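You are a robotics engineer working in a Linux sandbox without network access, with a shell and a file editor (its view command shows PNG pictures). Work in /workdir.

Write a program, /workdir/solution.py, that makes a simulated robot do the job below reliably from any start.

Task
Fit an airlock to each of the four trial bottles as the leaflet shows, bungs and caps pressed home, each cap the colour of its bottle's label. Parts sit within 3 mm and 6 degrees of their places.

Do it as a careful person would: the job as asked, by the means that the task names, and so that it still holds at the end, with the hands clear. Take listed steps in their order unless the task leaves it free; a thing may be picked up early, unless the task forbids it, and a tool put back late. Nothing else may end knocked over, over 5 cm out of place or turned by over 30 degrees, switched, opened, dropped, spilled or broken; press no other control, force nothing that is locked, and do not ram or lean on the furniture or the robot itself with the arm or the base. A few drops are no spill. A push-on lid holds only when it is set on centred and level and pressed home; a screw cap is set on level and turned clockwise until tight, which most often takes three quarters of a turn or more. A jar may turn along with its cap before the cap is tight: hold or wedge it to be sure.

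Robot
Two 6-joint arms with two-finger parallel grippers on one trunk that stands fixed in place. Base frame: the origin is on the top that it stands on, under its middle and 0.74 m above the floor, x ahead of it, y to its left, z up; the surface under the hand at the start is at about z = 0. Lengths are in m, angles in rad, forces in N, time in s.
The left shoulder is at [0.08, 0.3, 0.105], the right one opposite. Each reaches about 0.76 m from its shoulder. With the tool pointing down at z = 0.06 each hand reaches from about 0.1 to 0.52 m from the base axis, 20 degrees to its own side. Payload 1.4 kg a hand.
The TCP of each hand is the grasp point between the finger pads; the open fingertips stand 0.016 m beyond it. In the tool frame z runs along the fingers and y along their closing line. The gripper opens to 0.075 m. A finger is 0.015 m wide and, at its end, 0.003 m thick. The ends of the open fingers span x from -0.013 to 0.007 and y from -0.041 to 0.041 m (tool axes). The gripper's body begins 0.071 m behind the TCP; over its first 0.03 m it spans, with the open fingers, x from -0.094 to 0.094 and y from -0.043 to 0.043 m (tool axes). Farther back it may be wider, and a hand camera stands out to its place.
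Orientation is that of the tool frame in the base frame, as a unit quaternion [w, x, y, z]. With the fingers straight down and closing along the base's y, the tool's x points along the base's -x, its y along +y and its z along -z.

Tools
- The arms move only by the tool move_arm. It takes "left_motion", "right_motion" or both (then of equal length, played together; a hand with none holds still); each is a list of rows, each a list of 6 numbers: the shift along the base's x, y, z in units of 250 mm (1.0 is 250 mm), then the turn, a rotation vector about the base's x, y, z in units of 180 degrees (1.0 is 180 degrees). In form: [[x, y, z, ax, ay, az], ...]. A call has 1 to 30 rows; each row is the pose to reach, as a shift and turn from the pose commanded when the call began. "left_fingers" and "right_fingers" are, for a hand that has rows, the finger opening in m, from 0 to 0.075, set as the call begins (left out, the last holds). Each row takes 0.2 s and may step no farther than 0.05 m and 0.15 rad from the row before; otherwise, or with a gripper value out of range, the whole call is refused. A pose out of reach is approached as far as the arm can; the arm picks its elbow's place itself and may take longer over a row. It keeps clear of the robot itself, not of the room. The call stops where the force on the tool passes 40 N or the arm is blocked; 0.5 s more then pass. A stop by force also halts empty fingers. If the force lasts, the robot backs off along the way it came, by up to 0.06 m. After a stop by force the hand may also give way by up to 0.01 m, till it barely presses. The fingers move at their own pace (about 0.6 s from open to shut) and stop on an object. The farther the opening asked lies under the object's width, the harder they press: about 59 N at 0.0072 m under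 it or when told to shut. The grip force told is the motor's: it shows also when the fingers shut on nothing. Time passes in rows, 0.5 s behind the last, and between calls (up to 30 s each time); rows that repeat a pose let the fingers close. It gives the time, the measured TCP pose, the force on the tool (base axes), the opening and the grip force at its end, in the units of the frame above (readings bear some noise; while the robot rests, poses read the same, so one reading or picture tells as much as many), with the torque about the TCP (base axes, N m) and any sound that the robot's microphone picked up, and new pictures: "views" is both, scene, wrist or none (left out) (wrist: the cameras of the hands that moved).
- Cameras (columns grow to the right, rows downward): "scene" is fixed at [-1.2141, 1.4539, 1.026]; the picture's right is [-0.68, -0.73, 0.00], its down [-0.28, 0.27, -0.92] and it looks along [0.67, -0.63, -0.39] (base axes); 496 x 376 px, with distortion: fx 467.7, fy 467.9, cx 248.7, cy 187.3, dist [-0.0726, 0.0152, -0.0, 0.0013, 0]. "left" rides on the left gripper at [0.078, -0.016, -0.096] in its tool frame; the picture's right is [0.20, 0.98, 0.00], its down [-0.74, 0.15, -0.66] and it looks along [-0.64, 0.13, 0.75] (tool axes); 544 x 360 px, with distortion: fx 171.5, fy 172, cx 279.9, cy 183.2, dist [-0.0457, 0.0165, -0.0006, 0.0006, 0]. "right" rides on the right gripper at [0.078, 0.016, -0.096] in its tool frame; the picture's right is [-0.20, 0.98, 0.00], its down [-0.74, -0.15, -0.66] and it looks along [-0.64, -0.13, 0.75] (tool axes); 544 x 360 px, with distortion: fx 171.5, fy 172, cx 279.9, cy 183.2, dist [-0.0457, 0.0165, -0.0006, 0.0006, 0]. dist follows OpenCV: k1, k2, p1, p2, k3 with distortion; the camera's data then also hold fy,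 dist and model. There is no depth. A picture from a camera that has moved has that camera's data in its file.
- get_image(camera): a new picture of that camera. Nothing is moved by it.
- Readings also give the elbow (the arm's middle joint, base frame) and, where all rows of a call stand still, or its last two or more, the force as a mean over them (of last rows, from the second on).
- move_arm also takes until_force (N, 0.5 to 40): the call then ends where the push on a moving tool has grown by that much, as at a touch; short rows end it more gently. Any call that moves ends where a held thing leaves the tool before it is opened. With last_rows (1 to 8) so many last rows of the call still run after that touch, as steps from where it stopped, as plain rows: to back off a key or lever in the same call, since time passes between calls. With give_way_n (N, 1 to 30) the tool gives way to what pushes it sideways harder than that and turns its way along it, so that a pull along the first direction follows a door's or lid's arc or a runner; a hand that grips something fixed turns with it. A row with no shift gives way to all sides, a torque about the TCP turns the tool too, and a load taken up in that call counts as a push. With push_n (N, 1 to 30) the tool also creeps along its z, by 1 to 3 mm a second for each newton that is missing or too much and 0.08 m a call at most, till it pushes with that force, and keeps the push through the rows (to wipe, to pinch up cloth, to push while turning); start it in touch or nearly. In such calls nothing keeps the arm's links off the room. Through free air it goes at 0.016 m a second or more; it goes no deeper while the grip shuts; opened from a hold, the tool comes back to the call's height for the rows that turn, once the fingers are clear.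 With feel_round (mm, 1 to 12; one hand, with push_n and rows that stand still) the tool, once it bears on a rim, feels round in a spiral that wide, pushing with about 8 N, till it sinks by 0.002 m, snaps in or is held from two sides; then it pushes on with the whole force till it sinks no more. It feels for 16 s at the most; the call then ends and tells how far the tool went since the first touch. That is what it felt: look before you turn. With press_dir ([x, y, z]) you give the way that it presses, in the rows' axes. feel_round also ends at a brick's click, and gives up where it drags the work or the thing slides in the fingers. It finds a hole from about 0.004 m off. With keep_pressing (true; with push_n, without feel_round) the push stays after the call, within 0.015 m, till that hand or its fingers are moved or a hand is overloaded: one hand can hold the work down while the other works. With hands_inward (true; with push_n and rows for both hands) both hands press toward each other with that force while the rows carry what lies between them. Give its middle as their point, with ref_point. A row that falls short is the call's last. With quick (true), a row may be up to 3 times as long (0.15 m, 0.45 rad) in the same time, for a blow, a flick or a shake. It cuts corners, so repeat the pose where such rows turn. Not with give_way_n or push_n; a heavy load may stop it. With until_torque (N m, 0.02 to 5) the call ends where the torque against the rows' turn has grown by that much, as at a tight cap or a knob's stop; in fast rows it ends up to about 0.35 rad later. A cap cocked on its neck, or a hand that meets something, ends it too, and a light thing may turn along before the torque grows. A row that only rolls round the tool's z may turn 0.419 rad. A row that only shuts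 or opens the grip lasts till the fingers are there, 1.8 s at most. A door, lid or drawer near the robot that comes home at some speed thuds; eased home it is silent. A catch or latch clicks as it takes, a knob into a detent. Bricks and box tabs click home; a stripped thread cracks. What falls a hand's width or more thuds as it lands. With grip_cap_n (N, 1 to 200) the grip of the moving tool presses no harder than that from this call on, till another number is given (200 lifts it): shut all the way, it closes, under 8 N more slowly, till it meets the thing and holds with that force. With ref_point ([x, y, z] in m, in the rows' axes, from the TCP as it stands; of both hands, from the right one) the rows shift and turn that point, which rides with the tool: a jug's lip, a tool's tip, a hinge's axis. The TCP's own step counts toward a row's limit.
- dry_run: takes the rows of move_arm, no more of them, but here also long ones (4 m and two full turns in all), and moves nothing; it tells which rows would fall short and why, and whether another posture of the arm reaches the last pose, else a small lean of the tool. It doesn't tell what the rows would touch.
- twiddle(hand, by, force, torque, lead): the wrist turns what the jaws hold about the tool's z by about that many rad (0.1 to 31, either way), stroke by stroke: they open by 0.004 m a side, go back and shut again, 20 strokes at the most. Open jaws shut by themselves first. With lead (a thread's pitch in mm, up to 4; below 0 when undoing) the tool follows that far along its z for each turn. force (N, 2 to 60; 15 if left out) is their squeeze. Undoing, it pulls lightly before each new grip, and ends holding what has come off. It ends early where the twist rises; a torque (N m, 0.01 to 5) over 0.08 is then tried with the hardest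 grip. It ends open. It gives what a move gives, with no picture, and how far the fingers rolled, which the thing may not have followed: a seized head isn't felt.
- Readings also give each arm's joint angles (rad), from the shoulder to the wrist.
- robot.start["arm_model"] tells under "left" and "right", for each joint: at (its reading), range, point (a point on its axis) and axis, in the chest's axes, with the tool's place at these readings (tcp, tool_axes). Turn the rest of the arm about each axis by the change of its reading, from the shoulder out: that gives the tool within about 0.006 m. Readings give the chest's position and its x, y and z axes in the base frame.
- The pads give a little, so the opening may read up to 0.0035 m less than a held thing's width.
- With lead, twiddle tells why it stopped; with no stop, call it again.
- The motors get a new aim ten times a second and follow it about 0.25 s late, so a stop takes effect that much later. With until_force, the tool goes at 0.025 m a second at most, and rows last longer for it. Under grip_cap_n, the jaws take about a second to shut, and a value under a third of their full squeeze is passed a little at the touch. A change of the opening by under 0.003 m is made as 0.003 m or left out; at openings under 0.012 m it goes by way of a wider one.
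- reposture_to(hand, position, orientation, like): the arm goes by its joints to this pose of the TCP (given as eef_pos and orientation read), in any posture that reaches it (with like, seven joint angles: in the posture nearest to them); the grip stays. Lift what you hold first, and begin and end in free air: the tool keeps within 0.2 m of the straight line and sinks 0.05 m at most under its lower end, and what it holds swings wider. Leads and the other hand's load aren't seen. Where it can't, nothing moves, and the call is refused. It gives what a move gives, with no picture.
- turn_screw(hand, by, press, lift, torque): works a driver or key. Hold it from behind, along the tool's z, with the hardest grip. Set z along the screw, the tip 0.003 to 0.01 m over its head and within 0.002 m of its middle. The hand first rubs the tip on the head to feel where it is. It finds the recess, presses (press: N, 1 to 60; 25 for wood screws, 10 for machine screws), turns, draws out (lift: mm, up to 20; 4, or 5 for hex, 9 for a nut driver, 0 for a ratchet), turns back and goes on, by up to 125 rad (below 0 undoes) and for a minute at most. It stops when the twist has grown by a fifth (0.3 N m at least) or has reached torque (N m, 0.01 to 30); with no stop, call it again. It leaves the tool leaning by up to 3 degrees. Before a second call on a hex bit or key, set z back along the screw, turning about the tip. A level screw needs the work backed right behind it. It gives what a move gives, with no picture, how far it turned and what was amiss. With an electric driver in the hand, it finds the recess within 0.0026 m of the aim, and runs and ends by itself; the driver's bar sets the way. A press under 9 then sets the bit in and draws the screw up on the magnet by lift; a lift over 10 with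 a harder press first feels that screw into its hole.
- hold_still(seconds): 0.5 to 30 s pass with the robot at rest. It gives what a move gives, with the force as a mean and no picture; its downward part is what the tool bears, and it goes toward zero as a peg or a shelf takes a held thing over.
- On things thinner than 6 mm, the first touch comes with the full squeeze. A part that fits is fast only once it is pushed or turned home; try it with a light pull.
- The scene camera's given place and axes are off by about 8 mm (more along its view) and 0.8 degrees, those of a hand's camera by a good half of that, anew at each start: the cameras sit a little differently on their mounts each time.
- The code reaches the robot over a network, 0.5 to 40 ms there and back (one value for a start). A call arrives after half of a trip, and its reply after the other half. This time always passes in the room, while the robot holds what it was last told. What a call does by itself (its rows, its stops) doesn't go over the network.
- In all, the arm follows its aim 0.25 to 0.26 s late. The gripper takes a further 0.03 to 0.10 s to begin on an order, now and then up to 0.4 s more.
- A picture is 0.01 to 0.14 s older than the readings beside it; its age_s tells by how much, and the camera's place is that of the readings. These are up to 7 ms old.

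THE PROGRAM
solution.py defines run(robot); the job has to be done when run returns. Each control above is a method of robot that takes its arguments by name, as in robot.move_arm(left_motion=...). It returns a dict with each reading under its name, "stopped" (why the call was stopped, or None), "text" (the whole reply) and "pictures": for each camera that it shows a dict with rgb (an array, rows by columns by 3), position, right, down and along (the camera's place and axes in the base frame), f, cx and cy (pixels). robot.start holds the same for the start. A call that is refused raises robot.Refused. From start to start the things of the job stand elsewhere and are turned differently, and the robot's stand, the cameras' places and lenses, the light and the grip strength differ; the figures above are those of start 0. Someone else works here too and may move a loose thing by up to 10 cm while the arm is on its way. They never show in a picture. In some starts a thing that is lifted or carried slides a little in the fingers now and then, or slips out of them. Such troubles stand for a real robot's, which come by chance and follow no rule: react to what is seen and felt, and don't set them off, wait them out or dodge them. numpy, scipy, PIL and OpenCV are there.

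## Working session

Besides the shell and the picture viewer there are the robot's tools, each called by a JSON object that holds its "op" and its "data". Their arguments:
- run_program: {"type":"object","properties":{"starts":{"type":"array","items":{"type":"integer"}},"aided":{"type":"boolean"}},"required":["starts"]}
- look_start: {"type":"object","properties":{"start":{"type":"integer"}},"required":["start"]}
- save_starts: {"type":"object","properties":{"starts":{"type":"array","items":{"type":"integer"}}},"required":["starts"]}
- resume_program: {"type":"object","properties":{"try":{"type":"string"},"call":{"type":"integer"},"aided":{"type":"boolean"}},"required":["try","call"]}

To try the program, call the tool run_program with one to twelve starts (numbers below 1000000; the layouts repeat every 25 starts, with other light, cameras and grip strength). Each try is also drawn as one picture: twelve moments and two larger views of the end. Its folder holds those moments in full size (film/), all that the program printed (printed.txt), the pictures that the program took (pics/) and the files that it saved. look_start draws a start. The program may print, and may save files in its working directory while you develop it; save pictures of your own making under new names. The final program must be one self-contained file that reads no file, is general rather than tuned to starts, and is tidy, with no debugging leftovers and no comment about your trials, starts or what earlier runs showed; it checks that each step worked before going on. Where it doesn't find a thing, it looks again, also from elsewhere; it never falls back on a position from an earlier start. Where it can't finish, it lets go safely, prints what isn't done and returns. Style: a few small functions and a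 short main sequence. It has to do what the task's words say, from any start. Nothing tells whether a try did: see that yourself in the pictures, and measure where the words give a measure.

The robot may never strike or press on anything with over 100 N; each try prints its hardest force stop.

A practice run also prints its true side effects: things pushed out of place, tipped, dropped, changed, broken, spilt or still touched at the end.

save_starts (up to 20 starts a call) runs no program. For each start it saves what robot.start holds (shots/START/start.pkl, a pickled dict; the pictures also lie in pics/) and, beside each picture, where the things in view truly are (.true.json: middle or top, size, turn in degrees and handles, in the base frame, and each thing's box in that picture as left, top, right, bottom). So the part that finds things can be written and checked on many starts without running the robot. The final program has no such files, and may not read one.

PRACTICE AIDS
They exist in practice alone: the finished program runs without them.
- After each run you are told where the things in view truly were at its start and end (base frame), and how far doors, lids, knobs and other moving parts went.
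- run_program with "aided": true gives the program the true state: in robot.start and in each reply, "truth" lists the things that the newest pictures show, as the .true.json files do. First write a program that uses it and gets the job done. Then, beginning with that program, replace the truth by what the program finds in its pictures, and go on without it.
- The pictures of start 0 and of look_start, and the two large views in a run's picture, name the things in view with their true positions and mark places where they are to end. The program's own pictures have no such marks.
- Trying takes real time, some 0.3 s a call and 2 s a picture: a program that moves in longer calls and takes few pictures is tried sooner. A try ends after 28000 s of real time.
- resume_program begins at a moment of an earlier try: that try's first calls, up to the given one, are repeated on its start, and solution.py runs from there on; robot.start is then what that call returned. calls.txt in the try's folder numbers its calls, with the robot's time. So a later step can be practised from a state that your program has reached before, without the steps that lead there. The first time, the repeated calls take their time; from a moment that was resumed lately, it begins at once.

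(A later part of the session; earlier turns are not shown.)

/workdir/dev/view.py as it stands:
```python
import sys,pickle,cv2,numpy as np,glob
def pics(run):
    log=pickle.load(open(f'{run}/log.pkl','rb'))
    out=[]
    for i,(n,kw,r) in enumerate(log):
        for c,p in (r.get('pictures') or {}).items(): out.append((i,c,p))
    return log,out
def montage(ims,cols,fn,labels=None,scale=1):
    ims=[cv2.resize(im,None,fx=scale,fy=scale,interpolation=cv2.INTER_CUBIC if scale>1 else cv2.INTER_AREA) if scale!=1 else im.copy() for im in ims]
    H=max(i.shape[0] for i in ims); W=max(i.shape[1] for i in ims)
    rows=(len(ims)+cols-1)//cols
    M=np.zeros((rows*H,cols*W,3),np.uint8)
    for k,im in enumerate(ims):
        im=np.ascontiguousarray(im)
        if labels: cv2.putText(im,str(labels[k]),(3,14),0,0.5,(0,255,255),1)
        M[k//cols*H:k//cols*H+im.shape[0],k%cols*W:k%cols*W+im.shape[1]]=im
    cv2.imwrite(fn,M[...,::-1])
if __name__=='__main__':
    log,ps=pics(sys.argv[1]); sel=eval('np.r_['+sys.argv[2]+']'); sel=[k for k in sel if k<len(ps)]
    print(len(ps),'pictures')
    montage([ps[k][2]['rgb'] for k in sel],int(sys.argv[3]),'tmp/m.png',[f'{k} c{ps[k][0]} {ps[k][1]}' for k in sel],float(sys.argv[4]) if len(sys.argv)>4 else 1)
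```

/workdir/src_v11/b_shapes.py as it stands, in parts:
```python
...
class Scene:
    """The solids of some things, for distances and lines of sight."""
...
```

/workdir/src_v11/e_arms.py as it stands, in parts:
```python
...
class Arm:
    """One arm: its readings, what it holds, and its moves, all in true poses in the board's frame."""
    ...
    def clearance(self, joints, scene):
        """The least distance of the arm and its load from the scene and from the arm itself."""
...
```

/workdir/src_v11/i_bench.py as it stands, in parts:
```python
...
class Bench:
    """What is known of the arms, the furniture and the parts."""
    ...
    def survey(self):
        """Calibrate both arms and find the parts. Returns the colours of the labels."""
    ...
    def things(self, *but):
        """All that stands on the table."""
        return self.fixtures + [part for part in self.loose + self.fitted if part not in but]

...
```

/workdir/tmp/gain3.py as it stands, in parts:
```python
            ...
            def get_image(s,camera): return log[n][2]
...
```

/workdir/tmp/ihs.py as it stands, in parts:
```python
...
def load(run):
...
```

```bash
cd /workdir && cat src/h_grasps.py src/f_routes.py && sed -n 1,125p src/b_shapes.py
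```

```text
# ---------------------------------------------------------------------------- choosing grasps

YAWS = np.radians(np.arange(-180, 180, 10))
PITCHES = np.radians([*range(-140, -60, 10), *range(-60, 60, 5), *range(60, 141, 10)])
LIFT, ROOM = 0.04, 0.006
FINGERTIP = np.array([[0.007, 0, 0.013], [-0.006, 0, 0.013]])


def grasps(kind):
    """Tool poses in the part's frame, by grip, hold and yaw about its axis, and how good each hold is."""
    pitch, depth = (a.ravel() for a in np.meshgrid(PITCHES, [0.003, 0.007, 0.01]))
    pinch = np.c_[np.full_like(depth, -0.001), 0 * depth, depth]
    down = np.c_[np.sin(pitch), 0 * pitch, np.cos(pitch)]
    height = kind.grips[:, :1] + dot(FINGERTIP[:, None] - pinch, down).max(0)
    poses = frame(height[..., None, None] * UP, hand_rotation(YAWS, pitch[:, None])) @ frame(-pinch)[:, None]
    liking = (1 - (depth / 0.014) ** 3) * (1 - 0.2 * np.abs(np.abs(pitch) - 0.5))
    return poses, liking * 0.85 ** np.arange(len(kind.grips))[:, None]


def comfort(arm, tools, radius, scene, force=0):
    """From 0 to 1: how far the arm is from its limits and from other things, at each pose and above it."""
    joints = arm.model.joints(shifted(tools[..., None, :, :], np.linspace(0, LIFT, 3)[:, None] * UP))
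    ease = arm.readiness(joints).min(-1) * ramp(np.abs(tools[..., 2, 1]), 0.8, 0)
    able = ease > 0
    if able.any():
        pressing = arm.bent(joints[able, 0], tools[able, :3, 3], force)
        centres, radii = arm.balls(arm.model.links(joints[able]), 2 * (radius + ROOM))
        gaps = scene.gaps(centres, radii)
        room = ramp((gaps / np.clip(0.5 * radii, 0.002, 0.012)).min((1, 2)), 0.2, 1.2) * (0.7 + 10 * gaps.mean((1, 2)))
        room *= ramp(arm.own_room(joints[able], 2 * (radius + ROOM)).min(1), 0.002, 0.018)
        room *= ramp(arm.own_room(pressing, 2 * radius), -0.015, 0.005)
        ease[able] *= room * ramp(joint_slack(pressing), -0.1, 0.08)
    return ease


class Stop:
    """A pose for a part, with the comfort of each arm's grasps there."""

    def __init__(self, bench, part, pose, force=0, without=None):
        self.part, self.pose, (self.grasps, self.liking) = part, pose, grasps(part.kind)
        scene = Scene(bench.things(part, without))
        self.ease = np.array([[comfort(arm, tools, radius, scene, force)
                               for tools, radius in zip(pose @ self.grasps, part.kind.grips[:, 1])]
                              for arm in bench.arms])


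class Move:
    """The best way for either arm to bring a part from one stop to another."""

    def __init__(self, bench, start, end):
        merits = np.sqrt(start.ease.max(-1) * end.ease.max(-1)) * start.liking
        side, grip, hold = np.unravel_index(merits.argmax(), merits.shape)
        self.merit, self.arm, self.part, self.goal = merits.max(), bench.arms[side], start.part, end.pose
        self.grasp = start.grasps[grip, hold, start.ease[side, grip, hold].argmax()]
        self.radius = start.part.kind.grips[grip, 1]


def best_of(moves):
    return max(moves, key=lambda move: move.merit)


def spare_poses(bench, part, away_from=None):
    """Ways to lay the part down, or to stand it up, at a few roomy and level spots near it."""
    spots = np.mgrid[-0.25:0.13:0.015, -0.48:0.46:0.015, 0:1].reshape(3, -1).T
    spots[:, 2], level = ground_height(spots), turn(YAWS[::4, None] * UP)[:, 0]
    spots = spots[np.ptp(ground_height(spots[:, None] + (part.kind.half_length + 0.015) * level), axis=1) == 0]
    scene, chosen = Scene([thing for thing in bench.things(part) if thing not in (MAT, TABLE)]), []
    merit = 2 * scene.gaps(spots, part.kind.half_length + 0.02) + scene.gaps(spots + 0.09 * UP, 0.06)
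    merit -= 0.05 * length(spots - part.place) + (length(spots - away_from.place) < 0.18 if away_from else 0)
    for _ in range(3):
        chosen.append(spots[merit.argmax()])
        merit[length(spots - chosen[-1]) < 0.1] = -1
    if part.kind is BODY:
        axes = level
    elif part.axis[2] < -0.5:
        axes = np.vstack([level, UP, -UP])
    else:
        axes = UP[None] if part.kind is CAP else np.vstack([level, UP])
    return resting(part.kind, frame_along(np.array(chosen)[:, None], axes).reshape(-1, 4, 4))


def detour(bench, part, end=None, away_from=None):
    """The best move to a spare pose, such that the part can go on from there to the end."""
    start, moves = Stop(bench, part, part.pose), []
    for stop in (Stop(bench, part, pose) for pose in spare_poses(bench, part, away_from)):
        moves.append(Move(bench, start, stop))
        moves[-1].merit *= 0.05 + 0.7 * (Move(bench, stop, end).merit if end else 0)
    return best_of(moves)


def clearing(bench, part):
    """Moves that take a neighbour away from the part, rated by how much easier that makes it to get at."""
    for neighbour in [other for other in bench.loose if 0 < length(other.place - part.place) < 0.15]:
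        move = detour(bench, neighbour, away_from=part)
        move.merit *= 0.1 + Stop(bench, part, part.pose, without=neighbour).ease.max()
        yield move


def plan(bench, parts, goal):
    """Move one of the parts to the goal; failing that, to where it is easier to take, or clear its neighbour."""
    end = Stop(bench, parts[0], goal, parts[0].kind.push)
    end.ease[:, parts[0].kind.low] = 0
    move = best_of(Move(bench, Stop(bench, part, part.pose), end) for part in parts)
    if move.merit < 0.35:
        move = best_of([move] + [detour(bench, part, end) for part in parts])
    if move.merit < 0.02:
        move = best_of([move, *clearing(bench, move.part)])
    if not move.merit:
        raise Trouble("neither hand can get at the part")
    return move
# ---------------------------------------------------------------------------- routes


def free_lines(arm, starts, ends, scene, margins):
    """Which straight lines in joint space keep their distance; it may be less at their two ends."""
    starts, ends = np.broadcast_arrays(starts, ends)
    span = np.abs(ends - starts) @ [0.45, 0.45, 0.35, 0.25, 0.18, 0.12]
    share = np.linspace(0, 1, int(span.max() / 0.025) + 3)
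    along = span[:, None] * share
    needed = np.minimum(margins[0] + 0.08 * along, margins[1] + 0.08 * (span[:, None] - along)).clip(None, 0.018)
    joints = starts[:, None] + share[:, None] * (ends - starts)[:, None]
    slack = joint_slack(joints)
    within = slack >= np.minimum(slack[:, :1], slack[:, -1:]).clip(None, 0.1) - 0.05
    return (within & (arm.clearance(joints, scene) >= needed)).all(1)


def connect(arm, start, goal, scene):
    """Joint angles to pass from start to goal, found among random stops in between; none if the way is barred."""
    first, last = arm.clearance(np.array([start, goal]), scene) - 0.002
    if free_lines(arm, start[None], goal, scene, (first, last))[0]:
        return [goal]
    for spread in (0.2, 0.35, 0.6, 0.25, 0.45, 0.8):
        stops = start + RANDOM.uniform(0, 1, (300, 1)) * (goal - start) + RANDOM.normal(0, spread, (300, 6))
        stops = stops.clip(JOINT_LOW + 0.12, JOINT_HIGH - 0.12)
        stops = stops[(arm.clearance(stops, scene) > 0.025) & (joint_slack(stops) > 0.11)]
        stops = stops[np.argsort(length(stops - start) + length(stops - goal))[:60]]
        if not len(stops):
            continue
        early = free_lines(arm, start, stops, scene, (first, 1))
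        late = free_lines(arm, stops, goal, scene, (1, last))
        if (early & late).any():
            return [stops[np.argmax(early & late)], goal]
        for stop in stops[early][:8] if late.any() else []:
            joined = free_lines(arm, stop, stops[late][:12], scene, (1, 1))
            if joined.any():
                return [stop, stops[late][np.argmax(joined)], goal]
    return []


def way_out(arm, joints, scene):
    """The nearest roomy joint angles that a free line from these leads to."""
    stops = joints + RANDOM.normal(0, 1, (3000, 6)) * RANDOM.uniform(0.05, 0.3, (3000, 1))
    stops = stops[np.argsort(length(stops - joints) - 40 * arm.clearance(stops, scene))[:300]]
    free = free_lines(arm, joints, stops, scene, (arm.clearance(joints, scene) - 0.002, 1))
    return stops[free.argmax()] if free.any() else joints


def route(arm, goal, scene):
    """Stops on a free way to the goal, which first leads out of tight spots at its ends if need be."""
    if stops := connect(arm, arm.joints, goal, scene):
        return stops
    start, end = way_out(arm, arm.joints, scene), way_out(arm, goal, scene)
    stops = connect(arm, start, end, scene)
    return stops and [start, *stops, goal]


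def follow(arm, stops):
    if not stops:
        raise Trouble(f"there is no free way for the {arm.side} arm")
    for joints in stops:
        if np.abs(joints - arm.joints).max() > 0.02:
            arm.swing(joints)
# ---------------------------------------------------------------------------- shapes


class Shape:
    """Solids (centre, half sizes, round or not) and edge samples (point, direction, two face normals)."""

    def __init__(self, solids, edges):
        self.solids = np.reshape(solids, (-1, 7)).astype(float)
        self.edges = np.reshape(edges, (-1, 4, 3)).astype(float)

    def __add__(self, other):
        return Shape(np.vstack([self.solids, other.solids]), np.vstack([self.edges, other.edges]))


def box(half_x, half_y, bottom, top, x=0.0, y=0.0):
    centre = np.array([x, y, (bottom + top) / 2])
    half, edges = np.array([half_x, half_y, (top - bottom) / 2]), []
    for i in range(3):
        along, a, b = np.roll(np.eye(3), i, 0)
        steps = np.arange(0.002 - half @ along, half @ along, 0.006)
        edges += [[centre + half * (u + v) + t * along, along, u, v] for u in (a, -a) for v in (b, -b) for t in steps]
    return Shape([*centre, *half, 0], edges)


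def cone(bottom, top, bottom_radius, top_radius=None, sides=40):
    top_radius = top_radius or bottom_radius

    def spoke(i):
        return np.array([np.cos(2 * np.pi * i / sides), np.sin(2 * np.pi * i / sides), 0])

    def face(i):
        return unit(spoke(i) * (top - bottom) + UP * (bottom_radius - top_radius))

    edges = []
    for i in range(sides):
        low, high = bottom_radius * spoke(i) + bottom * UP, top_radius * spoke(i) + top * UP
        around = np.cross(UP, spoke(i))
        edges += [[low, around, face(i), -UP], [high, around, face(i), UP]]
        edges += [[low + t * unit(high - low), unit(high - low), face(i - 0.5), face(i + 0.5)]
                  for t in np.arange(0.001, length(high - low), 0.0025 if top_radius > 0.005 else 0.001)]
    radius = (bottom_radius + top_radius) / 2
    return Shape([0, 0, (bottom + top) / 2, radius, radius, (top - bottom) / 2, 1], edges)


class Thing:
    """A shape at a pose, with the name of the colour that it shows."""

    def __init__(self, shape, pose, colour=None):
        self.shape, self.pose, self.colour = shape, pose, colour

    @property
    def place(self):
        return self.pose[:3, 3]

    @property
    def axis(self):
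        return self.pose[:3, 2]

    def contour(self, eye):
        """Where its surface turns away from the eye: points, their directions and outward normals."""
        edges = self.shape.edges @ self.pose[:3, :3].T
        sight = edges[:, 0] + self.place - eye
        on = (dot(edges[:, 2], sight) > 0) != (dot(edges[:, 3], sight) > 0)
        edges, outward = edges[on], unit(np.cross(edges[on, 1], sight[on]))
        return eye + sight[on], edges[:, 1], outward * np.sign(dot(outward, edges[:, 2] + edges[:, 3]))[:, None]


class Scene:
    """The solids of some things, for distances and lines of sight."""

    def __init__(self, things):
        self.inward = inverse(np.concatenate([t.pose @ frame(t.shape.solids[:, :3]) for t in things]))
        solids = np.concatenate([t.shape.solids for t in things])
        self.half, self.round = solids[:, 3:6], solids[:, 6] > 0

    def gaps(self, centres, radii=0.0):
        """Each ball's distance from the nearest solid: negative for an overlap, 0.03 at the most."""
        flat, radii = centres.reshape(-1, 3), np.broadcast_to(radii, centres.shape[:-1]).ravel()
        nearest = radii + 0.03
        for inward, half, is_round in zip(self.inward, self.half, self.round):
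            local = np.abs(inward[:3, :3] @ flat.T + inward[:3, 3:])
            near = np.nonzero((local - half[:, None]).max(0) < nearest)[0]
            beyond = local[:, near].T - half
            if is_round:
                beyond = np.c_[np.hypot(*local[:2, near]) - half[0], beyond[:, 2]]
            gap = length(np.maximum(beyond, 0)) + np.minimum(beyond.max(1), 0)
            nearest[near] = np.minimum(nearest[near], gap)
        return (nearest - radii).reshape(centres.shape[:-1])

    def hides(self, eye, points):
        """Which points lie behind a solid, seen from the eye."""
        start = carry(self.inward, eye[None])
        way, half = carry(self.inward, points) - start + 1e-9, self.half[:, None] - 0.0012
        first, last = (-start - np.sign(way) * half) / way, (-start + np.sign(way) * half) / way
        square = dot(way[..., :2], way[..., :2])
        middle = -dot(start[..., :2], way[..., :2]) / square
        chord = middle ** 2 - (dot(start[..., :2], start[..., :2]) - half[..., 0] ** 2) / square
        chord = np.sign(chord) * np.sqrt(np.abs(chord))
        first[self.round, :, :2] = (middle - chord)[self.round, :, None]
        last[self.round, :, :2] = (middle + chord)[self.round, :, None]
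        return (np.maximum(first.max(-1), 0) < np.minimum(last.min(-1), 1)).any(0)


# ---------------------------------------------------------------------------- the workplace
# Places are in the board's frame: from the middle of the mat, on the table, x away from the robot.

MAT_HALF, MAT_TOP = np.array([0.16, 0.38]), 0.009
BLOCK_HALF, BLOCK_TOP = 0.049, 0.036
LEAFLET_HALF = 0.209
NECKS = np.array([[-0.06, y, 0.146] for y in (0.12, 0.04, -0.04, -0.12)])

MAT = Thing(box(*MAT_HALF, 0, MAT_TOP), np.eye(4), "not wood")
RACK = Thing(box(0.046, 0.175, MAT_TOP, 0.021) + box(0.028, 0.175, 0.114, 0.122), frame([-0.06, 0, 0]), "wood")
BLOCK = Thing(box(BLOCK_HALF, BLOCK_HALF, MAT_TOP, BLOCK_TOP), frame([0.075, 0.26, 0]), "wood")
BOTTLE_NECKS = [Thing(cone(-0.021, 0, 0.018), frame(neck), "not wood") for neck in NECKS]
LANDMARKS = [MAT, RACK, BLOCK, *BOTTLE_NECKS]
TABLE = Thing(box(1, 1, -0.2, 0), np.eye(4))
WALLS = Thing(box(0.2, 1, 0, 1, x=0.57) + box(1, 0.2, 0, 1, y=-0.85), np.eye(4))
FURNITURE = LANDMARKS + [
    TABLE,
    WALLS,
    *(Thing(cone(-0.125, -0.04, 0.034), frame(neck)) for neck in NECKS),                    # bottles
    *(Thing(cone(0.02, 0.127, 0.007), frame([-0.06, y, 0])) for y in (-0.165, 0.165)),      # the rack's posts
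]
LEAFLET = Thing(box(0.07, LEAFLET_HALF + 0.002, 0, 0.305, x=0.07), frame([0.178, 0, 0], turn([0, 0.53, 0])))
```

```bash
cd /workdir && cat > dev/probe3.py <<'P'
def run(robot):
    s = robot.start
    for side in ("left", "right"):
        print(side, s[side + "_eef_pos"], s[side + "_gripper_width"], s[side + "_wrist_force"], s[side + "_elbow"], s["stopped"])
    seen = {}
    for cam in ("left", "right", "scene"):
        for t in robot.get_image(camera=cam).get("truth") or []:
            if "stand" in t["name"] or t["centre"][2] > 0.12:
                seen[t["name"], round(t["centre"][1] / 0.02)] = (t["name"].split()[-1], t["centre"], t["tilt"], t.get("turn"))
    print(*seen.values())
P
cp dev/probe3.py solution.py; cat runs/058_start620/solution.py
```

```text
def run(robot):
    s = robot.start
    print({k[5:]: s[k] for k in ("left_eef_pos", "left_orientation", "left_gripper_width", "left_wrist_force")}, s.get("stopped"), s.get("heard"))
    seen = {}
    for reply in [robot.get_image(camera=c) for c in ("scene", "left", "right")]:
        for t in reply.get("truth") or []:
            if "stand" in t["name"] or "bung" in t["name"] and t["centre"][2] > 0.1:
                seen[t["name"][-5:], round(t["centre"][1], 2)] = t["centre"], t["tilt"], t["yaw"]
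    print(*seen.values())
```

{"op": "resume_program", "data": {"try": "055_start620", "call": 103, "aided": true}}

```text
start 620: the program ran to its end; ended at 204 s after 3 calls; force stops 0; side effects: air bung2 is still touched; picture: runs/062_start620/film.png
truly, at the start (base frame, m): airlock body middle [0.339, 0.388, 0.026], turned -8.0 degrees; inner cup middle [0.239, -0.237, 0.028], turned -39.0 degrees; airlock body middle [0.553, 0.373, 0.017], turned -58.0 degrees; inner cup middle [0.207, -0.096, 0.028], turned -153.0 degrees; airlock body middle [0.562, 0.335, 0.017], turned -54.0 degrees; inner cup middle [0.397, -0.194, 0.028], turned -6.0 degrees; airlock body middle [0.514, 0.456, 0.026], turned -60.0 degrees; inner cup middle [0.551, -0.264, 0.01], turned 93.0 degrees; bored bung middle [0.28, 0.335, 0.025], turned -168.0 degrees; red airlock cap middle [0.407, -0.292, 0.013], turned 137.0 degrees; bored bung middle [0.218, 0.434, 0.025], turned 42.0 degrees; yellow airlock cap middle [0.257, -0.29, 0.014], turned -1.0 degrees; bored bung middle [0.322, 0.464, 0.025], turned -168.0 degrees; green airlock cap middle [0.513, -0.172, 0.017], turned -150.0 degrees; bored bung middle [0.172, 0.361, 0.015], turned -96.0 degrees; blue airlock cap middle [0.188, -0.022, 0.014], turned -11.0 degrees
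truly, at the end (base frame, m): airlock body middle [0.339, 0.388, 0.026], turned -8.0 degrees; inner cup middle [0.239, -0.237, 0.028], turned -39.0 degrees; airlock body middle [0.553, 0.373, 0.017], turned -58.0 degrees; inner cup middle [0.207, -0.096, 0.028], turned -153.0 degrees; airlock body middle [0.562, 0.335, 0.017], turned -54.0 degrees; inner cup middle [0.397, -0.194, 0.028], turned -6.0 degrees; airlock body middle [0.514, 0.456, 0.026], turned -60.0 degrees; inner cup middle [0.551, -0.264, 0.01], turned 93.0 degrees; red airlock cap middle [0.407, -0.292, 0.013], turned 137.0 degrees; bored bung middle [0.297, -0.021, 0.146], turned -44.0 degrees; yellow airlock cap middle [0.257, -0.29, 0.014], turned -1.0 degrees; bored bung middle [0.297, 0.059, 0.17], turned 90.0 degrees; green airlock cap middle [0.513, -0.172, 0.017], turned -150.0 degrees; blue airlock cap middle [0.188, -0.022, 0.014], turned -11.0 degrees; yeast trial stand middle [0.299, 0.099, 0.078], turned -91.0 degrees; black work board middle [0.355, 0.1, 0.018], turned -90.0 degrees
left [0.2971, 0.0683, 0.1907] 0.0308 [1.2, 0.4, 1.5] [0.094, 0.2731, 0.3682] None
right [0.2398, -0.0497, 0.2031] 0.075 [0.0, -0.2, -0.2] [-0.0531, -0.3951, 0.3089] None
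('bung', [0.297, -0.021, 0.146], 0, None) ('bung', [0.297, 0.059, 0.17], 1, None) ('stand', [0.299, 0.099, 0.078], 0, None)
```

{"op": "resume_program", "data": {"try": "055_start620", "call": 79, "aided": true}}

```text
start 620: the program ran to its end; ended at 162 s after 3 calls; force stops 0; side effects: air bung1 is still touched; picture: runs/063_start620/film.png
truly, at the start (base frame, m): airlock body middle [0.339, 0.388, 0.026], turned -8.0 degrees; inner cup middle [0.239, -0.237, 0.028], turned -39.0 degrees; airlock body middle [0.553, 0.373, 0.017], turned -58.0 degrees; inner cup middle [0.207, -0.096, 0.028], turned -153.0 degrees; airlock body middle [0.562, 0.335, 0.017], turned -54.0 degrees; inner cup middle [0.397, -0.194, 0.028], turned -6.0 degrees; airlock body middle [0.514, 0.456, 0.026], turned -60.0 degrees; inner cup middle [0.551, -0.264, 0.01], turned 93.0 degrees; bored bung middle [0.28, 0.335, 0.025], turned -168.0 degrees; red airlock cap middle [0.407, -0.292, 0.013], turned 137.0 degrees; bored bung middle [0.218, 0.434, 0.025], turned 42.0 degrees; yellow airlock cap middle [0.257, -0.29, 0.014], turned -1.0 degrees; bored bung middle [0.322, 0.464, 0.025], turned -168.0 degrees; green airlock cap middle [0.513, -0.172, 0.017], turned -150.0 degrees; bored bung middle [0.172, 0.361, 0.015], turned -96.0 degrees; blue airlock cap middle [0.188, -0.022, 0.014], turned -11.0 degrees
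truly, at the end (base frame, m): airlock body middle [0.339, 0.388, 0.026], turned -8.0 degrees; inner cup middle [0.239, -0.237, 0.028], turned -39.0 degrees; airlock body middle [0.553, 0.373, 0.017], turned -58.0 degrees; inner cup middle [0.207, -0.096, 0.028], turned -153.0 degrees; airlock body middle [0.562, 0.335, 0.017], turned -54.0 degrees; inner cup middle [0.397, -0.194, 0.028], turned -6.0 degrees; airlock body middle [0.514, 0.456, 0.026], turned -60.0 degrees; inner cup middle [0.551, -0.264, 0.01], turned 93.0 degrees; bored bung middle [0.28, 0.335, 0.025], turned -168.0 degrees; red airlock cap middle [0.407, -0.292, 0.013], turned 137.0 degrees; bored bung middle [0.298, -0.023, 0.171], turned -43.0 degrees; yellow airlock cap middle [0.257, -0.29, 0.014], turned -1.0 degrees; bored bung middle [0.263, 0.43, 0.025], turned -168.0 degrees; green airlock cap middle [0.513, -0.172, 0.017], turned -150.0 degrees; blue airlock cap middle [0.188, -0.022, 0.014], turned -11.0 degrees; yeast trial stand middle [0.299, 0.099, 0.078], turned -91.0 degrees
left [0.2985, -0.0135, 0.1944] 0.0295 [1.0, 0.5, 1.6] [0.126, 0.2271, 0.3572] None
right [0.2698, -0.1158, 0.1768] 0.075 [-0.2, 0.2, 0.5] [-0.0751, -0.3221, 0.3179] None
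('bung', [0.298, -0.023, 0.171], 1, None) ('stand', [0.299, 0.099, 0.078], 0, None)
```

{"op": "resume_program", "data": {"try": "055_start620", "call": 87, "aided": true}}

```text
start 620: the program ran to its end; ended at 176 s after 3 calls; force stops 0; side effects: air bung1 is still touched; picture: runs/064_start620/film.png
truly, at the start (base frame, m): airlock body middle [0.339, 0.388, 0.026], turned -8.0 degrees; inner cup middle [0.239, -0.237, 0.028], turned -39.0 degrees; airlock body middle [0.553, 0.373, 0.017], turned -58.0 degrees; inner cup middle [0.207, -0.096, 0.028], turned -153.0 degrees; airlock body middle [0.562, 0.335, 0.017], turned -54.0 degrees; inner cup middle [0.397, -0.194, 0.028], turned -6.0 degrees; airlock body middle [0.514, 0.456, 0.026], turned -60.0 degrees; inner cup middle [0.551, -0.264, 0.01], turned 93.0 degrees; bored bung middle [0.28, 0.335, 0.025], turned -168.0 degrees; red airlock cap middle [0.407, -0.292, 0.013], turned 137.0 degrees; bored bung middle [0.218, 0.434, 0.025], turned 42.0 degrees; yellow airlock cap middle [0.257, -0.29, 0.014], turned -1.0 degrees; bored bung middle [0.322, 0.464, 0.025], turned -168.0 degrees; green airlock cap middle [0.513, -0.172, 0.017], turned -150.0 degrees; bored bung middle [0.172, 0.361, 0.015], turned -96.0 degrees; blue airlock cap middle [0.188, -0.022, 0.014], turned -11.0 degrees
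truly, at the end (base frame, m): airlock body middle [0.339, 0.388, 0.026], turned -8.0 degrees; inner cup middle [0.239, -0.237, 0.028], turned -39.0 degrees; airlock body middle [0.553, 0.373, 0.017], turned -58.0 degrees; inner cup middle [0.207, -0.096, 0.028], turned -153.0 degrees; airlock body middle [0.562, 0.335, 0.017], turned -54.0 degrees; inner cup middle [0.397, -0.194, 0.028], turned -6.0 degrees; airlock body middle [0.514, 0.456, 0.026], turned -60.0 degrees; inner cup middle [0.551, -0.264, 0.01], turned 93.0 degrees; bored bung middle [0.28, 0.335, 0.025], turned -168.0 degrees; red airlock cap middle [0.407, -0.292, 0.013], turned 137.0 degrees; bored bung middle [0.297, -0.021, 0.146], turned -44.0 degrees; yellow airlock cap middle [0.257, -0.29, 0.014], turned -1.0 degrees; bored bung middle [0.263, 0.43, 0.025], turned -168.0 degrees; green airlock cap middle [0.513, -0.172, 0.017], turned -150.0 degrees; blue airlock cap middle [0.188, -0.022, 0.014], turned -11.0 degrees; yeast trial stand middle [0.299, 0.099, 0.078], turned -91.0 degrees
left [0.2981, -0.0113, 0.1691] 0.0317 [0.5, -0.4, -2.5] [0.1201, 0.2353, 0.36] None
right [0.2708, -0.1153, 0.177] 0.075 [-0.9, -1.1, 0.2] [-0.0739, -0.3219, 0.318] None
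('bung', [0.297, -0.021, 0.146], 0, None) ('stand', [0.299, 0.099, 0.078], 0, None)
```

```bash
cd /workdir && sed -n 1,68p runs/055_start620/calls.txt | awk '{printf "%s:%s:%s  ", $1,$2,substr($4,1,3)}' && echo && cat src/g_survey.py && ls runs/055_start620/pics | head -50 | tr '\n' ' '; cat tmp/piclist.py
```

```text
1:1.1:mov  2:5.1:mov  3:5.1:get  4:10.2:mov  5:10.3:get  6:12.6:mov  7:12.6:get  8:19.2:mov  9:20.1:mov  10:20.1:get  11:23.7:mov  12:26.0:mov  13:26.0:get  14:27.6:mov  15:28.9:mov  16:28.9:get  17:31.1:mov  18:34.1:mov  19:34.1:get  20:38.0:mov  21:38.0:get  22:40.0:mov  23:41.5:mov  24:41.6:get  25:44.5:mov  26:44.5:get  27:46.7:mov  28:46.7:get  29:49.0:mov  30:50.7:mov  31:50.7:get  32:56.1:mov  33:56.1:get  34:58.4:mov  35:58.5:get  36:65.0:mov  37:65.9:mov  38:65.9:get  39:69.1:mov  40:72.2:mov  41:72.2:get  42:73.8:mov  43:75.3:mov  44:75.4:get  45:78.3:mov  46:80.7:mov  47:80.7:get  48:84.6:mov  49:84.7:get  50:86.6:mov  51:87.8:mov  52:87.8:get  53:90.7:mov  54:90.7:get  55:92.9:mov  56:92.9:get  57:119.4:mov  58:123.0:mov  59:123.0:get  60:127.8:mov  61:127.8:get  62:130.9:mov  63:130.9:get  64:133.0:mov  65:133.1:get  66:135.8:mov  67:138.6:mov  68:138.6:get  
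# ---------------------------------------------------------------------------- the first look round

# Poses of the left hand (x, y, z in the base frame, yaw and pitch in degrees); the right hand mirrors them.
SURVEY = [(0.46, 0.36, 0.19, 20, 20), (0.37, 0.33, 0.16, 120, -20), (0.44, 0.17, 0.19, 100, -25),
          (0.39, 0.18, 0.19, -40, 40), (0.35, 0.32, 0.16, -110, -30), (0.32, 0.39, 0.15, -80, -30),
          (0.16, 0.14, 0.20, -80, 35), (0.17, 0.15, 0.18, -10, 20), (0.25, 0.30, 0.17, -30, 15),
          (0.18, 0.40, 0.15, 20, 10)]
REST = (0.22, 0.42, 0.27, 25, 40)
UNSEEN = [Thing(box(1, 1, -0.2, 0.1), np.eye(4)),                                            # table and parts
          Thing(box(0.2, 1, 0, 1, x=0.78) + box(1, 0.2, 0, 1, y=-0.73), np.eye(4)),           # walls
          Thing(box(0.07, 0.25, 0, 0.15) + box(0.07, 0.29, 0, 0.13), frame([0.27, 0, 0]))]    # bottles and rack


def posture(arm, pose):
    x, y, z, yaw, pitch = np.array(pose) * ([1, -1, 1, -1, 1] if arm.side == "right" else 1)
    return joints_for(frame([x, y, z] - arm.foot, hand_rotation(*np.radians([yaw, pitch]))))


def look_round(arm):
    """Pictures from all survey poses, on ways that are safe wherever the board lies."""
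    scene, views = Scene(UNSEEN), []
    with suppress(Trouble):
        arm.swing(joints_for(nudged(arm.reading, [0, 0, 0.05, 0, -0.15, 0])), fingers=WIDE_OPEN)
    for pose in [*SURVEY, REST]:
        with suppress(Trouble):
            follow(arm, route(arm, posture(arm, pose), scene))
        views.append(arm.look())
    return views
000_left.json 000_left.png 000_right.json 000_right.png 000_scene.json 000_scene.png 004_left.json 004_left.png 007_left.json 007_left.png 009_left.json 009_left.png 013_left.json 013_left.png 017_left.json 017_left.png 020_left.json 020_left.png 024_left.json 024_left.png 027_left.json 027_left.png 030_left.json 030_left.png 033_left.json 033_left.png 035_left.json 035_left.png 039_right.json 039_right.png 042_right.json 042_right.png 044_right.json 044_right.png 048_right.json 048_right.png 052_right.json 052_right.png 055_right.json 055_right.png 059_right.json 059_right.png 062_right.json 062_right.png 065_right.json 065_right.png 068_right.json 068_right.png 070_right.json 070_right.png import sys,glob,os,cv2
from view import montage
run=sys.argv[1]; a,b=float(sys.argv[2]),float(sys.argv[3])
calls=[l.split() for l in open(f'runs/{run}/calls.txt') if l[0].isdigit()]
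g=[c for c in calls if c[-1]=='get_image']
fs=sorted(f for f in glob.glob(f'runs/{run}/pics/*.png') if not os.path.basename(f).startswith('000'))
sel=[(f,c) for f,c in zip(fs,g) if a<=float(c[1])<=b]
print(' '.join(f'c{c[0]}{os.path.basename(f)[4]}@{float(c[1]):.0f}' for f,c in sel))
if len(sys.argv)>4: montage([cv2.imread(f)[:290,90:470,::-1] for f,c in sel],int(sys.argv[4]),'tmp/m.png',[f'c{c[0]} {os.path.basename(f)[4]} {c[1]}s' for f,c in sel],float(sys.argv[5]))
```

{"op": "resume_program", "data": {"try": "055_start620", "call": 45, "aided": true}}

```text
start 620: the program ran to its end; ended at 78 s after 3 calls; force stops 0; side effects: none; picture: runs/065_start620/film.png
truly, at the start (base frame, m): airlock body middle [0.339, 0.388, 0.026], turned -8.0 degrees; inner cup middle [0.239, -0.237, 0.028], turned -39.0 degrees; airlock body middle [0.553, 0.373, 0.017], turned -58.0 degrees; inner cup middle [0.207, -0.096, 0.028], turned -153.0 degrees; airlock body middle [0.562, 0.335, 0.017], turned -54.0 degrees; inner cup middle [0.397, -0.194, 0.028], turned -6.0 degrees; airlock body middle [0.514, 0.456, 0.026], turned -60.0 degrees; inner cup middle [0.551, -0.264, 0.01], turned 93.0 degrees; bored bung middle [0.28, 0.335, 0.025], turned -168.0 degrees; red airlock cap middle [0.407, -0.292, 0.013], turned 137.0 degrees; bored bung middle [0.218, 0.434, 0.025], turned 42.0 degrees; yellow airlock cap middle [0.257, -0.29, 0.014], turned -1.0 degrees; bored bung middle [0.322, 0.464, 0.025], turned -168.0 degrees; green airlock cap middle [0.513, -0.172, 0.017], turned -150.0 degrees; bored bung middle [0.172, 0.361, 0.015], turned -96.0 degrees; blue airlock cap middle [0.188, -0.022, 0.014], turned -11.0 degrees
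truly, at the end (base frame, m): airlock body middle [0.339, 0.388, 0.026], turned -8.0 degrees; inner cup middle [0.239, -0.237, 0.028], turned -39.0 degrees; airlock body middle [0.553, 0.373, 0.017], turned -58.0 degrees; inner cup middle [0.207, -0.096, 0.028], turned -153.0 degrees; airlock body middle [0.562, 0.335, 0.017], turned -54.0 degrees; inner cup middle [0.397, -0.194, 0.028], turned -6.0 degrees; airlock body middle [0.514, 0.456, 0.026], turned -60.0 degrees; inner cup middle [0.551, -0.264, 0.01], turned 93.0 degrees; bored bung middle [0.28, 0.335, 0.025], turned -168.0 degrees; red airlock cap middle [0.407, -0.292, 0.013], turned 137.0 degrees; bored bung middle [0.218, 0.434, 0.025], turned 42.0 degrees; yellow airlock cap middle [0.257, -0.29, 0.014], turned -1.0 degrees; bored bung middle [0.322, 0.464, 0.025], turned -168.0 degrees; green airlock cap middle [0.513, -0.172, 0.017], turned -150.0 degrees; bored bung middle [0.172, 0.361, 0.015], turned -96.0 degrees; blue airlock cap middle [0.188, -0.022, 0.014], turned -11.0 degrees
left [0.2187, 0.4204, 0.2691] 0.075 [0.8, -0.3, -1.4] [-0.0239, 0.2193, 0.331] None
right [0.2934, -0.2498, 0.2371] 0.075 [-0.7, -1.1, 0.0] [-0.0219, -0.3389, 0.345] None
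```

```bash
cd /workdir && cat > dev/e_survey.py <<'P'


def run(robot):
    state, trail = {"n": 0, "stand": None}, {"left": [], "right": []}

    class Spy:
        start, Refused = robot.start, robot.Refused

        def note(self, reply):
            state["n"] += 1
            if reply.get("stopped"):
                print(state["n"], reply["stopped"][:90])
            for t in reply.get("truth") or []:
                if "stand" in t["name"] and (t["centre"], t["yaw"]) != state["stand"]:
                    state["stand"] = t["centre"], t["yaw"]
                    print(state["n"], state["stand"])
            return reply

        def move_arm(self, **k):
            return self.note(robot.move_arm(**k))

        def get_image(self, **k):
            return self.note(robot.get_image(**k))

    send = Arm.send

    def spy_send(arm, aims, *a, **k):
        before = arm.joints
        result = send(arm, aims, *a, **k)
        trail[arm.side].append((state["n"], before, arm.joints))
        return result
    Arm.send = spy_send
    bench = Bench(Spy())
    bench.survey()
    for arm in bench.arms:
        gaps = [(n, arm.clearance(np.linspace(a, b, 40), Scene(bench.things())).min()) for n, a, b in trail[arm.side]]
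        print(arm.side, *[f"{n}:{1000 * g:.0f}" for n, g in gaps if g < 0.01])
    import pickle
    pickle.dump((trail, [vars(arm.model) for arm in bench.arms]), open("survey.pkl", "wb"))
P
dev/build.sh dev/e_survey.py; sed -n '/^class Calibration/,/^def /p' src/c_vision.py
```

```text
class Calibration:
    """An arm's true foot, joint zeros and camera mount, found from the board's edges in its pictures."""

    def __init__(self, foot, mount):
        self.rough_foot, self.rough_mount = foot, mount
        self.errors, self.records = np.zeros(18), []

    @property
    def foot(self):
        return nudged(self.rough_foot, self.errors[:6])

    @property
    def mount(self):
        return nudged(self.rough_mount, self.errors[12:])

    def links(self, joints):
        return self.foot @ link_frames(joints + self.errors[6:12])

    def tool(self, joints):
        return self.links(joints)[..., 6, :, :]

    def joints(self, tool):
        return joints_for(inverse(self.foot) @ tool) - self.errors[6:12]

    def camera(self, joints):
        return self.tool(joints) @ self.mount

    def find_board(self, views):
        """Move the origin to where the pictures best show the dark mat on the wooden table."""
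        share = np.linspace(-1, 1, 15)
        rim = np.array([[t, side] for t in share for side in (-1, 1)] + [[side, t] for t in share for side in (-1, 1)])
        band = np.pad(np.vstack([rim * (MAT_HALF + 0.025), rim * (MAT_HALF - 0.025)]), [(0, 0), (0, 1)])
        middles = np.mgrid[0.22:0.45:0.01, -0.16:0.165:0.01, 0:1].reshape(3, -1).T
        wood, seen = 0, 0
        for view in views:
            pixels = view.project(middles[:, None] + band)
            shown = view.shows(pixels)
            wood, seen = wood + shown * pick_pixels(view.likeness("wood"), pixels), seen + shown
        outside, inside = np.split((wood - seen * np.sum(wood) / np.sum(seen)) / (seen + 1), 2, axis=1)
        self.rough_foot = shifted(self.rough_foot, -middles[np.argmax((outside - inside).sum(1))])
        for view in views:
            view.pose = self.camera(view.joints)

    def fit(self, views, marks, scene, reaches, keep=True):
        """Take in the views, narrowing the search for edges step by step, and correct their poses."""
        for reach in reaches:
            evidence = [edge_evidence(view, marks, scene, reach, view.eye) for view in views]
            fresh = [(view.joints, view.pose, *softened(weight, -pull, PLAY))
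                     for view, (weight, pull) in zip(views, evidence)]
            self.solve(self.records + fresh)
            for view, (joints, pose, weight, pull) in zip(views, fresh):
                step = step_between(pose, self.camera(joints))
                view.pose = nudged(pose, step + PLAY ** 2 * (pull - weight @ step))
        self.records += fresh * keep

    def solve(self, records):
        joints, poses, weights, pulls = map(np.array, zip(*records))
        errors, steps = self.errors, []
        for change in np.vstack([np.zeros(18), 1e-5 * np.eye(18)]):
            self.errors = errors + change
            steps.append(step_between(poses, self.camera(joints)))
        slopes = np.moveaxis((np.array(steps[1:]) - steps[0]) / 1e-5, 0, 1)
        weight = (slopes @ weights @ slopes.swapaxes(1, 2)).sum(0) + np.diag(ERROR_SPREAD ** -2)
        pull = (slopes @ (pulls[..., None] - weights @ steps[0][..., None])).sum(0)[:, 0]
        self.errors = errors + np.linalg.solve(weight, pull - errors / ERROR_SPREAD ** 2)
```

{"op": "run_program", "data": {"starts": [620], "aided": true}}

```text
start 620: the program ran to its end; ended at 93 s after 56 calls; force stops 0; side effects: none; picture: runs/066_start620/film.png
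truly, at the start (base frame, m): airlock body middle [0.339, 0.388, 0.026], turned -8.0 degrees; inner cup middle [0.239, -0.237, 0.028], turned -39.0 degrees; airlock body middle [0.553, 0.373, 0.017], turned -58.0 degrees; inner cup middle [0.207, -0.096, 0.028], turned -153.0 degrees; airlock body middle [0.562, 0.335, 0.017], turned -54.0 degrees; inner cup middle [0.397, -0.194, 0.028], turned -6.0 degrees; airlock body middle [0.514, 0.456, 0.026], turned -60.0 degrees; inner cup middle [0.551, -0.264, 0.01], turned 93.0 degrees; bored bung middle [0.28, 0.335, 0.025], turned -168.0 degrees; red airlock cap middle [0.407, -0.292, 0.013], turned 137.0 degrees; bored bung middle [0.218, 0.434, 0.025], turned 42.0 degrees; yellow airlock cap middle [0.257, -0.29, 0.014], turned -1.0 degrees; bored bung middle [0.322, 0.464, 0.025], turned -168.0 degrees; green airlock cap middle [0.513, -0.172, 0.017], turned -150.0 degrees; bored bung middle [0.172, 0.361, 0.015], turned -96.0 degrees; blue airlock cap middle [0.188, -0.022, 0.014], turned -11.0 degrees
truly, at the end (base frame, m): airlock body middle [0.339, 0.388, 0.026], turned -8.0 degrees; inner cup middle [0.239, -0.237, 0.028], turned -39.0 degrees; airlock body middle [0.553, 0.373, 0.017], turned -58.0 degrees; inner cup middle [0.207, -0.096, 0.028], turned -153.0 degrees; airlock body middle [0.562, 0.335, 0.017], turned -54.0 degrees; inner cup middle [0.397, -0.194, 0.028], turned -6.0 degrees; airlock body middle [0.514, 0.456, 0.026], turned -60.0 degrees; inner cup middle [0.551, -0.264, 0.01], turned 93.0 degrees; bored bung middle [0.28, 0.335, 0.025], turned -168.0 degrees; red airlock cap middle [0.407, -0.292, 0.013], turned 137.0 degrees; bored bung middle [0.218, 0.434, 0.025], turned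 42.0 degrees; yellow airlock cap middle [0.257, -0.29, 0.014], turned -1.0 degrees; bored bung middle [0.322, 0.464, 0.025], turned -168.0 degrees; green airlock cap middle [0.513, -0.172, 0.017], turned -150.0 degrees; bored bung middle [0.172, 0.361, 0.015], turned -96.0 degrees; blue airlock cap middle [0.188, -0.022, 0.014], turned -11.0 degrees
left
right
```

```bash
cd /workdir && export PYTHONPATH=dev:$PYTHONPATH && python3 tmp/piclist.py 055_start620 92 186 4 0.9; cat runs/066_start620/printed.txt | head
```

```text
c56r@93 c59l@123 c61l@128 c63l@131 c65l@133 c68l@139 c78r@162 c79l@162 c93l@186
left
right
```

View /workdir/tmp/m.png

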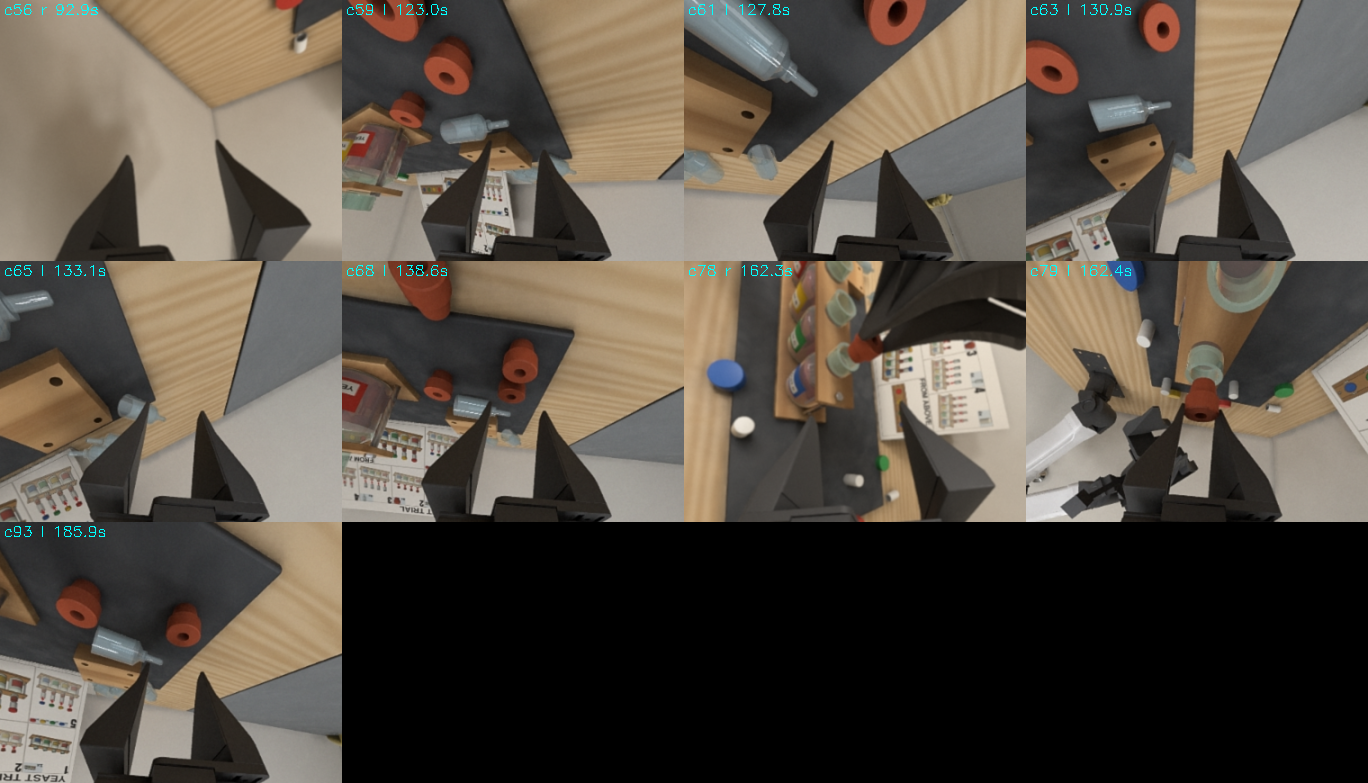

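```bash
cd /workdir && export PYTHONPATH=dev:$PYTHONPATH && python3 - <<'P'
import json,glob,numpy as np
from scipy.spatial.transform import Rotation as R
fs=sorted(f for f in glob.glob('runs/055_start620/pics/*.json') if '/000' not in f)
calls=[l.split() for l in open('runs/055_start620/calls.txt') if l[0].isdigit()]
g=[c for c in calls if c[-1]=='get_image']
f=[f for f,c in zip(fs,g) if c[0]=='78'][0]
j=json.load(open(f)); print(f, list(j))
C=np.transpose([j['right'],j['down'],j['along']])
M=np.transpose([[-0.20,0.98,0],[-0.74,-0.15,-0.66],[-0.64,-0.13,0.75]])
q=np.roll(R.from_matrix(C@np.linalg.inv(M)).as_quat(),1).round(3).tolist(); print(q)
open('dev/probe4.py','w').write(f'''def run(robot):
    s = robot.start
    print(s["left_eef_pos"], s["left_wrist_force"], s["left_elbow"], s["stopped"])
    robot.reposture_to(hand="right", position=[0.26, -0.13, 0.19], orientation={q})
    print([(t["centre"], t["yaw"]) for t in robot.get_image(camera="right")["truth"] if "stand" in t["name"]])
''')
P
cp dev/probe4.py solution.py
```

```text
runs/055_start620/pics/097_right.json ['position', 'right', 'down', 'along', 'f', 'cx', 'cy', 'fy', 'dist', 'model', 'age_s']
[-0.019, 0.436, 0.736, 0.517]
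```

{"op": "resume_program", "data": {"try": "055_start620", "call": 56, "aided": true}}

```text
start 620: the program ran to its end; ended at 94 s after 2 calls; force stops 0; side effects: none; picture: runs/067_start620/film.png
truly, at the start (base frame, m): airlock body middle [0.339, 0.388, 0.026], turned -8.0 degrees; inner cup middle [0.239, -0.237, 0.028], turned -39.0 degrees; airlock body middle [0.553, 0.373, 0.017], turned -58.0 degrees; inner cup middle [0.207, -0.096, 0.028], turned -153.0 degrees; airlock body middle [0.562, 0.335, 0.017], turned -54.0 degrees; inner cup middle [0.397, -0.194, 0.028], turned -6.0 degrees; airlock body middle [0.514, 0.456, 0.026], turned -60.0 degrees; inner cup middle [0.551, -0.264, 0.01], turned 93.0 degrees; bored bung middle [0.28, 0.335, 0.025], turned -168.0 degrees; red airlock cap middle [0.407, -0.292, 0.013], turned 137.0 degrees; bored bung middle [0.218, 0.434, 0.025], turned 42.0 degrees; yellow airlock cap middle [0.257, -0.29, 0.014], turned -1.0 degrees; bored bung middle [0.322, 0.464, 0.025], turned -168.0 degrees; green airlock cap middle [0.513, -0.172, 0.017], turned -150.0 degrees; bored bung middle [0.172, 0.361, 0.015], turned -96.0 degrees; blue airlock cap middle [0.188, -0.022, 0.014], turned -11.0 degrees
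truly, at the end (base frame, m): airlock body middle [0.339, 0.388, 0.026], turned -8.0 degrees; airlock body middle [0.553, 0.373, 0.017], turned -58.0 degrees; inner cup middle [0.207, -0.096, 0.028], turned -153.0 degrees; airlock body middle [0.562, 0.335, 0.017], turned -54.0 degrees; inner cup middle [0.397, -0.194, 0.028], turned -6.0 degrees; airlock body middle [0.514, 0.456, 0.026], turned -60.0 degrees; inner cup middle [0.551, -0.264, 0.01], turned 93.0 degrees; bored bung middle [0.28, 0.335, 0.025], turned -168.0 degrees; red airlock cap middle [0.407, -0.292, 0.013], turned 137.0 degrees; bored bung middle [0.218, 0.434, 0.025], turned 42.0 degrees; yellow airlock cap middle [0.257, -0.29, 0.014], turned -1.0 degrees; bored bung middle [0.322, 0.464, 0.025], turned -168.0 degrees; green airlock cap middle [0.513, -0.172, 0.017], turned -150.0 degrees; bored bung middle [0.172, 0.361, 0.015], turned -96.0 degrees; blue airlock cap middle [0.188, -0.022, 0.014], turned -11.0 degrees; yeast trial stand middle [0.299, 0.099, 0.078], turned -91.0 degrees
[0.2188, 0.4204, 0.2694] [0.8, 0.4, 1.0] [-0.024, 0.2191, 0.3312] None
[]
```

```bash
cd /workdir && sed -i 's/^    robot.reposture_to/    robot.move_arm(right_motion=[[-0.06 * i, 0, 0.06 * i, 0, 0, 0] for i in range(1, 8)])\n    robot.reposture_to/' dev/probe4.py && cp dev/probe4.py solution.py && cat solution.py
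```

```text
def run(robot):
    s = robot.start
    print(s["left_eef_pos"], s["left_wrist_force"], s["left_elbow"], s["stopped"])
    robot.move_arm(right_motion=[[-0.06 * i, 0, 0.06 * i, 0, 0, 0] for i in range(1, 8)])
    robot.reposture_to(hand="right", position=[0.26, -0.13, 0.19], orientation=[-0.019, 0.436, 0.736, 0.517])
    print([(t["centre"], t["yaw"]) for t in robot.get_image(camera="right")["truth"] if "stand" in t["name"]])
```

{"op": "resume_program", "data": {"try": "055_start620", "call": 3, "aided": true}}

```text
start 620: the program ran to its end; ended at 8 s after 3 calls; force stops 0; side effects: none; picture: runs/068_start620/film.png
truly, at the start (base frame, m): airlock body middle [0.339, 0.388, 0.026], turned -8.0 degrees; inner cup middle [0.239, -0.237, 0.028], turned -39.0 degrees; airlock body middle [0.553, 0.373, 0.017], turned -58.0 degrees; inner cup middle [0.207, -0.096, 0.028], turned -153.0 degrees; airlock body middle [0.562, 0.335, 0.017], turned -54.0 degrees; inner cup middle [0.397, -0.194, 0.028], turned -6.0 degrees; airlock body middle [0.514, 0.456, 0.026], turned -60.0 degrees; inner cup middle [0.551, -0.264, 0.01], turned 93.0 degrees; bored bung middle [0.28, 0.335, 0.025], turned -168.0 degrees; red airlock cap middle [0.407, -0.292, 0.013], turned 137.0 degrees; bored bung middle [0.218, 0.434, 0.025], turned 42.0 degrees; yellow airlock cap middle [0.257, -0.29, 0.014], turned -1.0 degrees; bored bung middle [0.322, 0.464, 0.025], turned -168.0 degrees; green airlock cap middle [0.513, -0.172, 0.017], turned -150.0 degrees; bored bung middle [0.172, 0.361, 0.015], turned -96.0 degrees; blue airlock cap middle [0.188, -0.022, 0.014], turned -11.0 degrees
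truly, at the end (base frame, m): airlock body middle [0.339, 0.388, 0.026], turned -8.0 degrees; airlock body middle [0.553, 0.373, 0.017], turned -58.0 degrees; inner cup middle [0.207, -0.096, 0.028], turned -153.0 degrees; airlock body middle [0.562, 0.335, 0.017], turned -54.0 degrees; inner cup middle [0.397, -0.194, 0.028], turned -6.0 degrees; airlock body middle [0.514, 0.456, 0.026], turned -60.0 degrees; inner cup middle [0.551, -0.264, 0.01], turned 93.0 degrees; bored bung middle [0.28, 0.335, 0.025], turned -168.0 degrees; red airlock cap middle [0.407, -0.292, 0.013], turned 137.0 degrees; yellow airlock cap middle [0.257, -0.29, 0.014], turned -1.0 degrees; green airlock cap middle [0.513, -0.172, 0.017], turned -150.0 degrees; bored bung middle [0.172, 0.361, 0.015], turned -96.0 degrees; blue airlock cap middle [0.188, -0.022, 0.014], turned -11.0 degrees; yeast trial stand middle [0.299, 0.099, 0.078], turned -91.0 degrees; black work board middle [0.355, 0.1, 0.018], turned -90.0 degrees; airlock leaflet middle [0.625, 0.1, 0.133], turned -90.0 degrees
[0.4598, 0.3605, 0.1911] [0.1, 1.1, 1.8] [0.185, 0.3181, 0.3472] None
[]
```

```bash
cd /workdir && cat > dev/probe5.py <<'P'
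def run(robot):
    s = robot.start
    print(s["left_eef_pos"], s["left_wrist_force"], s["left_elbow"], s["stopped"])
    robot.move_arm(right_motion=[[-0.06 * i, 0, 0.06 * i, 0, 0, 0] for i in range(1, 8)])
    r = robot.reposture_to(hand="right", position=[0.26, -0.13, 0.19], orientation=[-0.019, 0.436, 0.736, 0.517])
    print([(t["centre"], t["yaw"]) for t in robot.get_image(camera="right")["truth"] if "stand" in t["name"]])
P
cp dev/probe5.py solution.py
```

```text
(no output)
```

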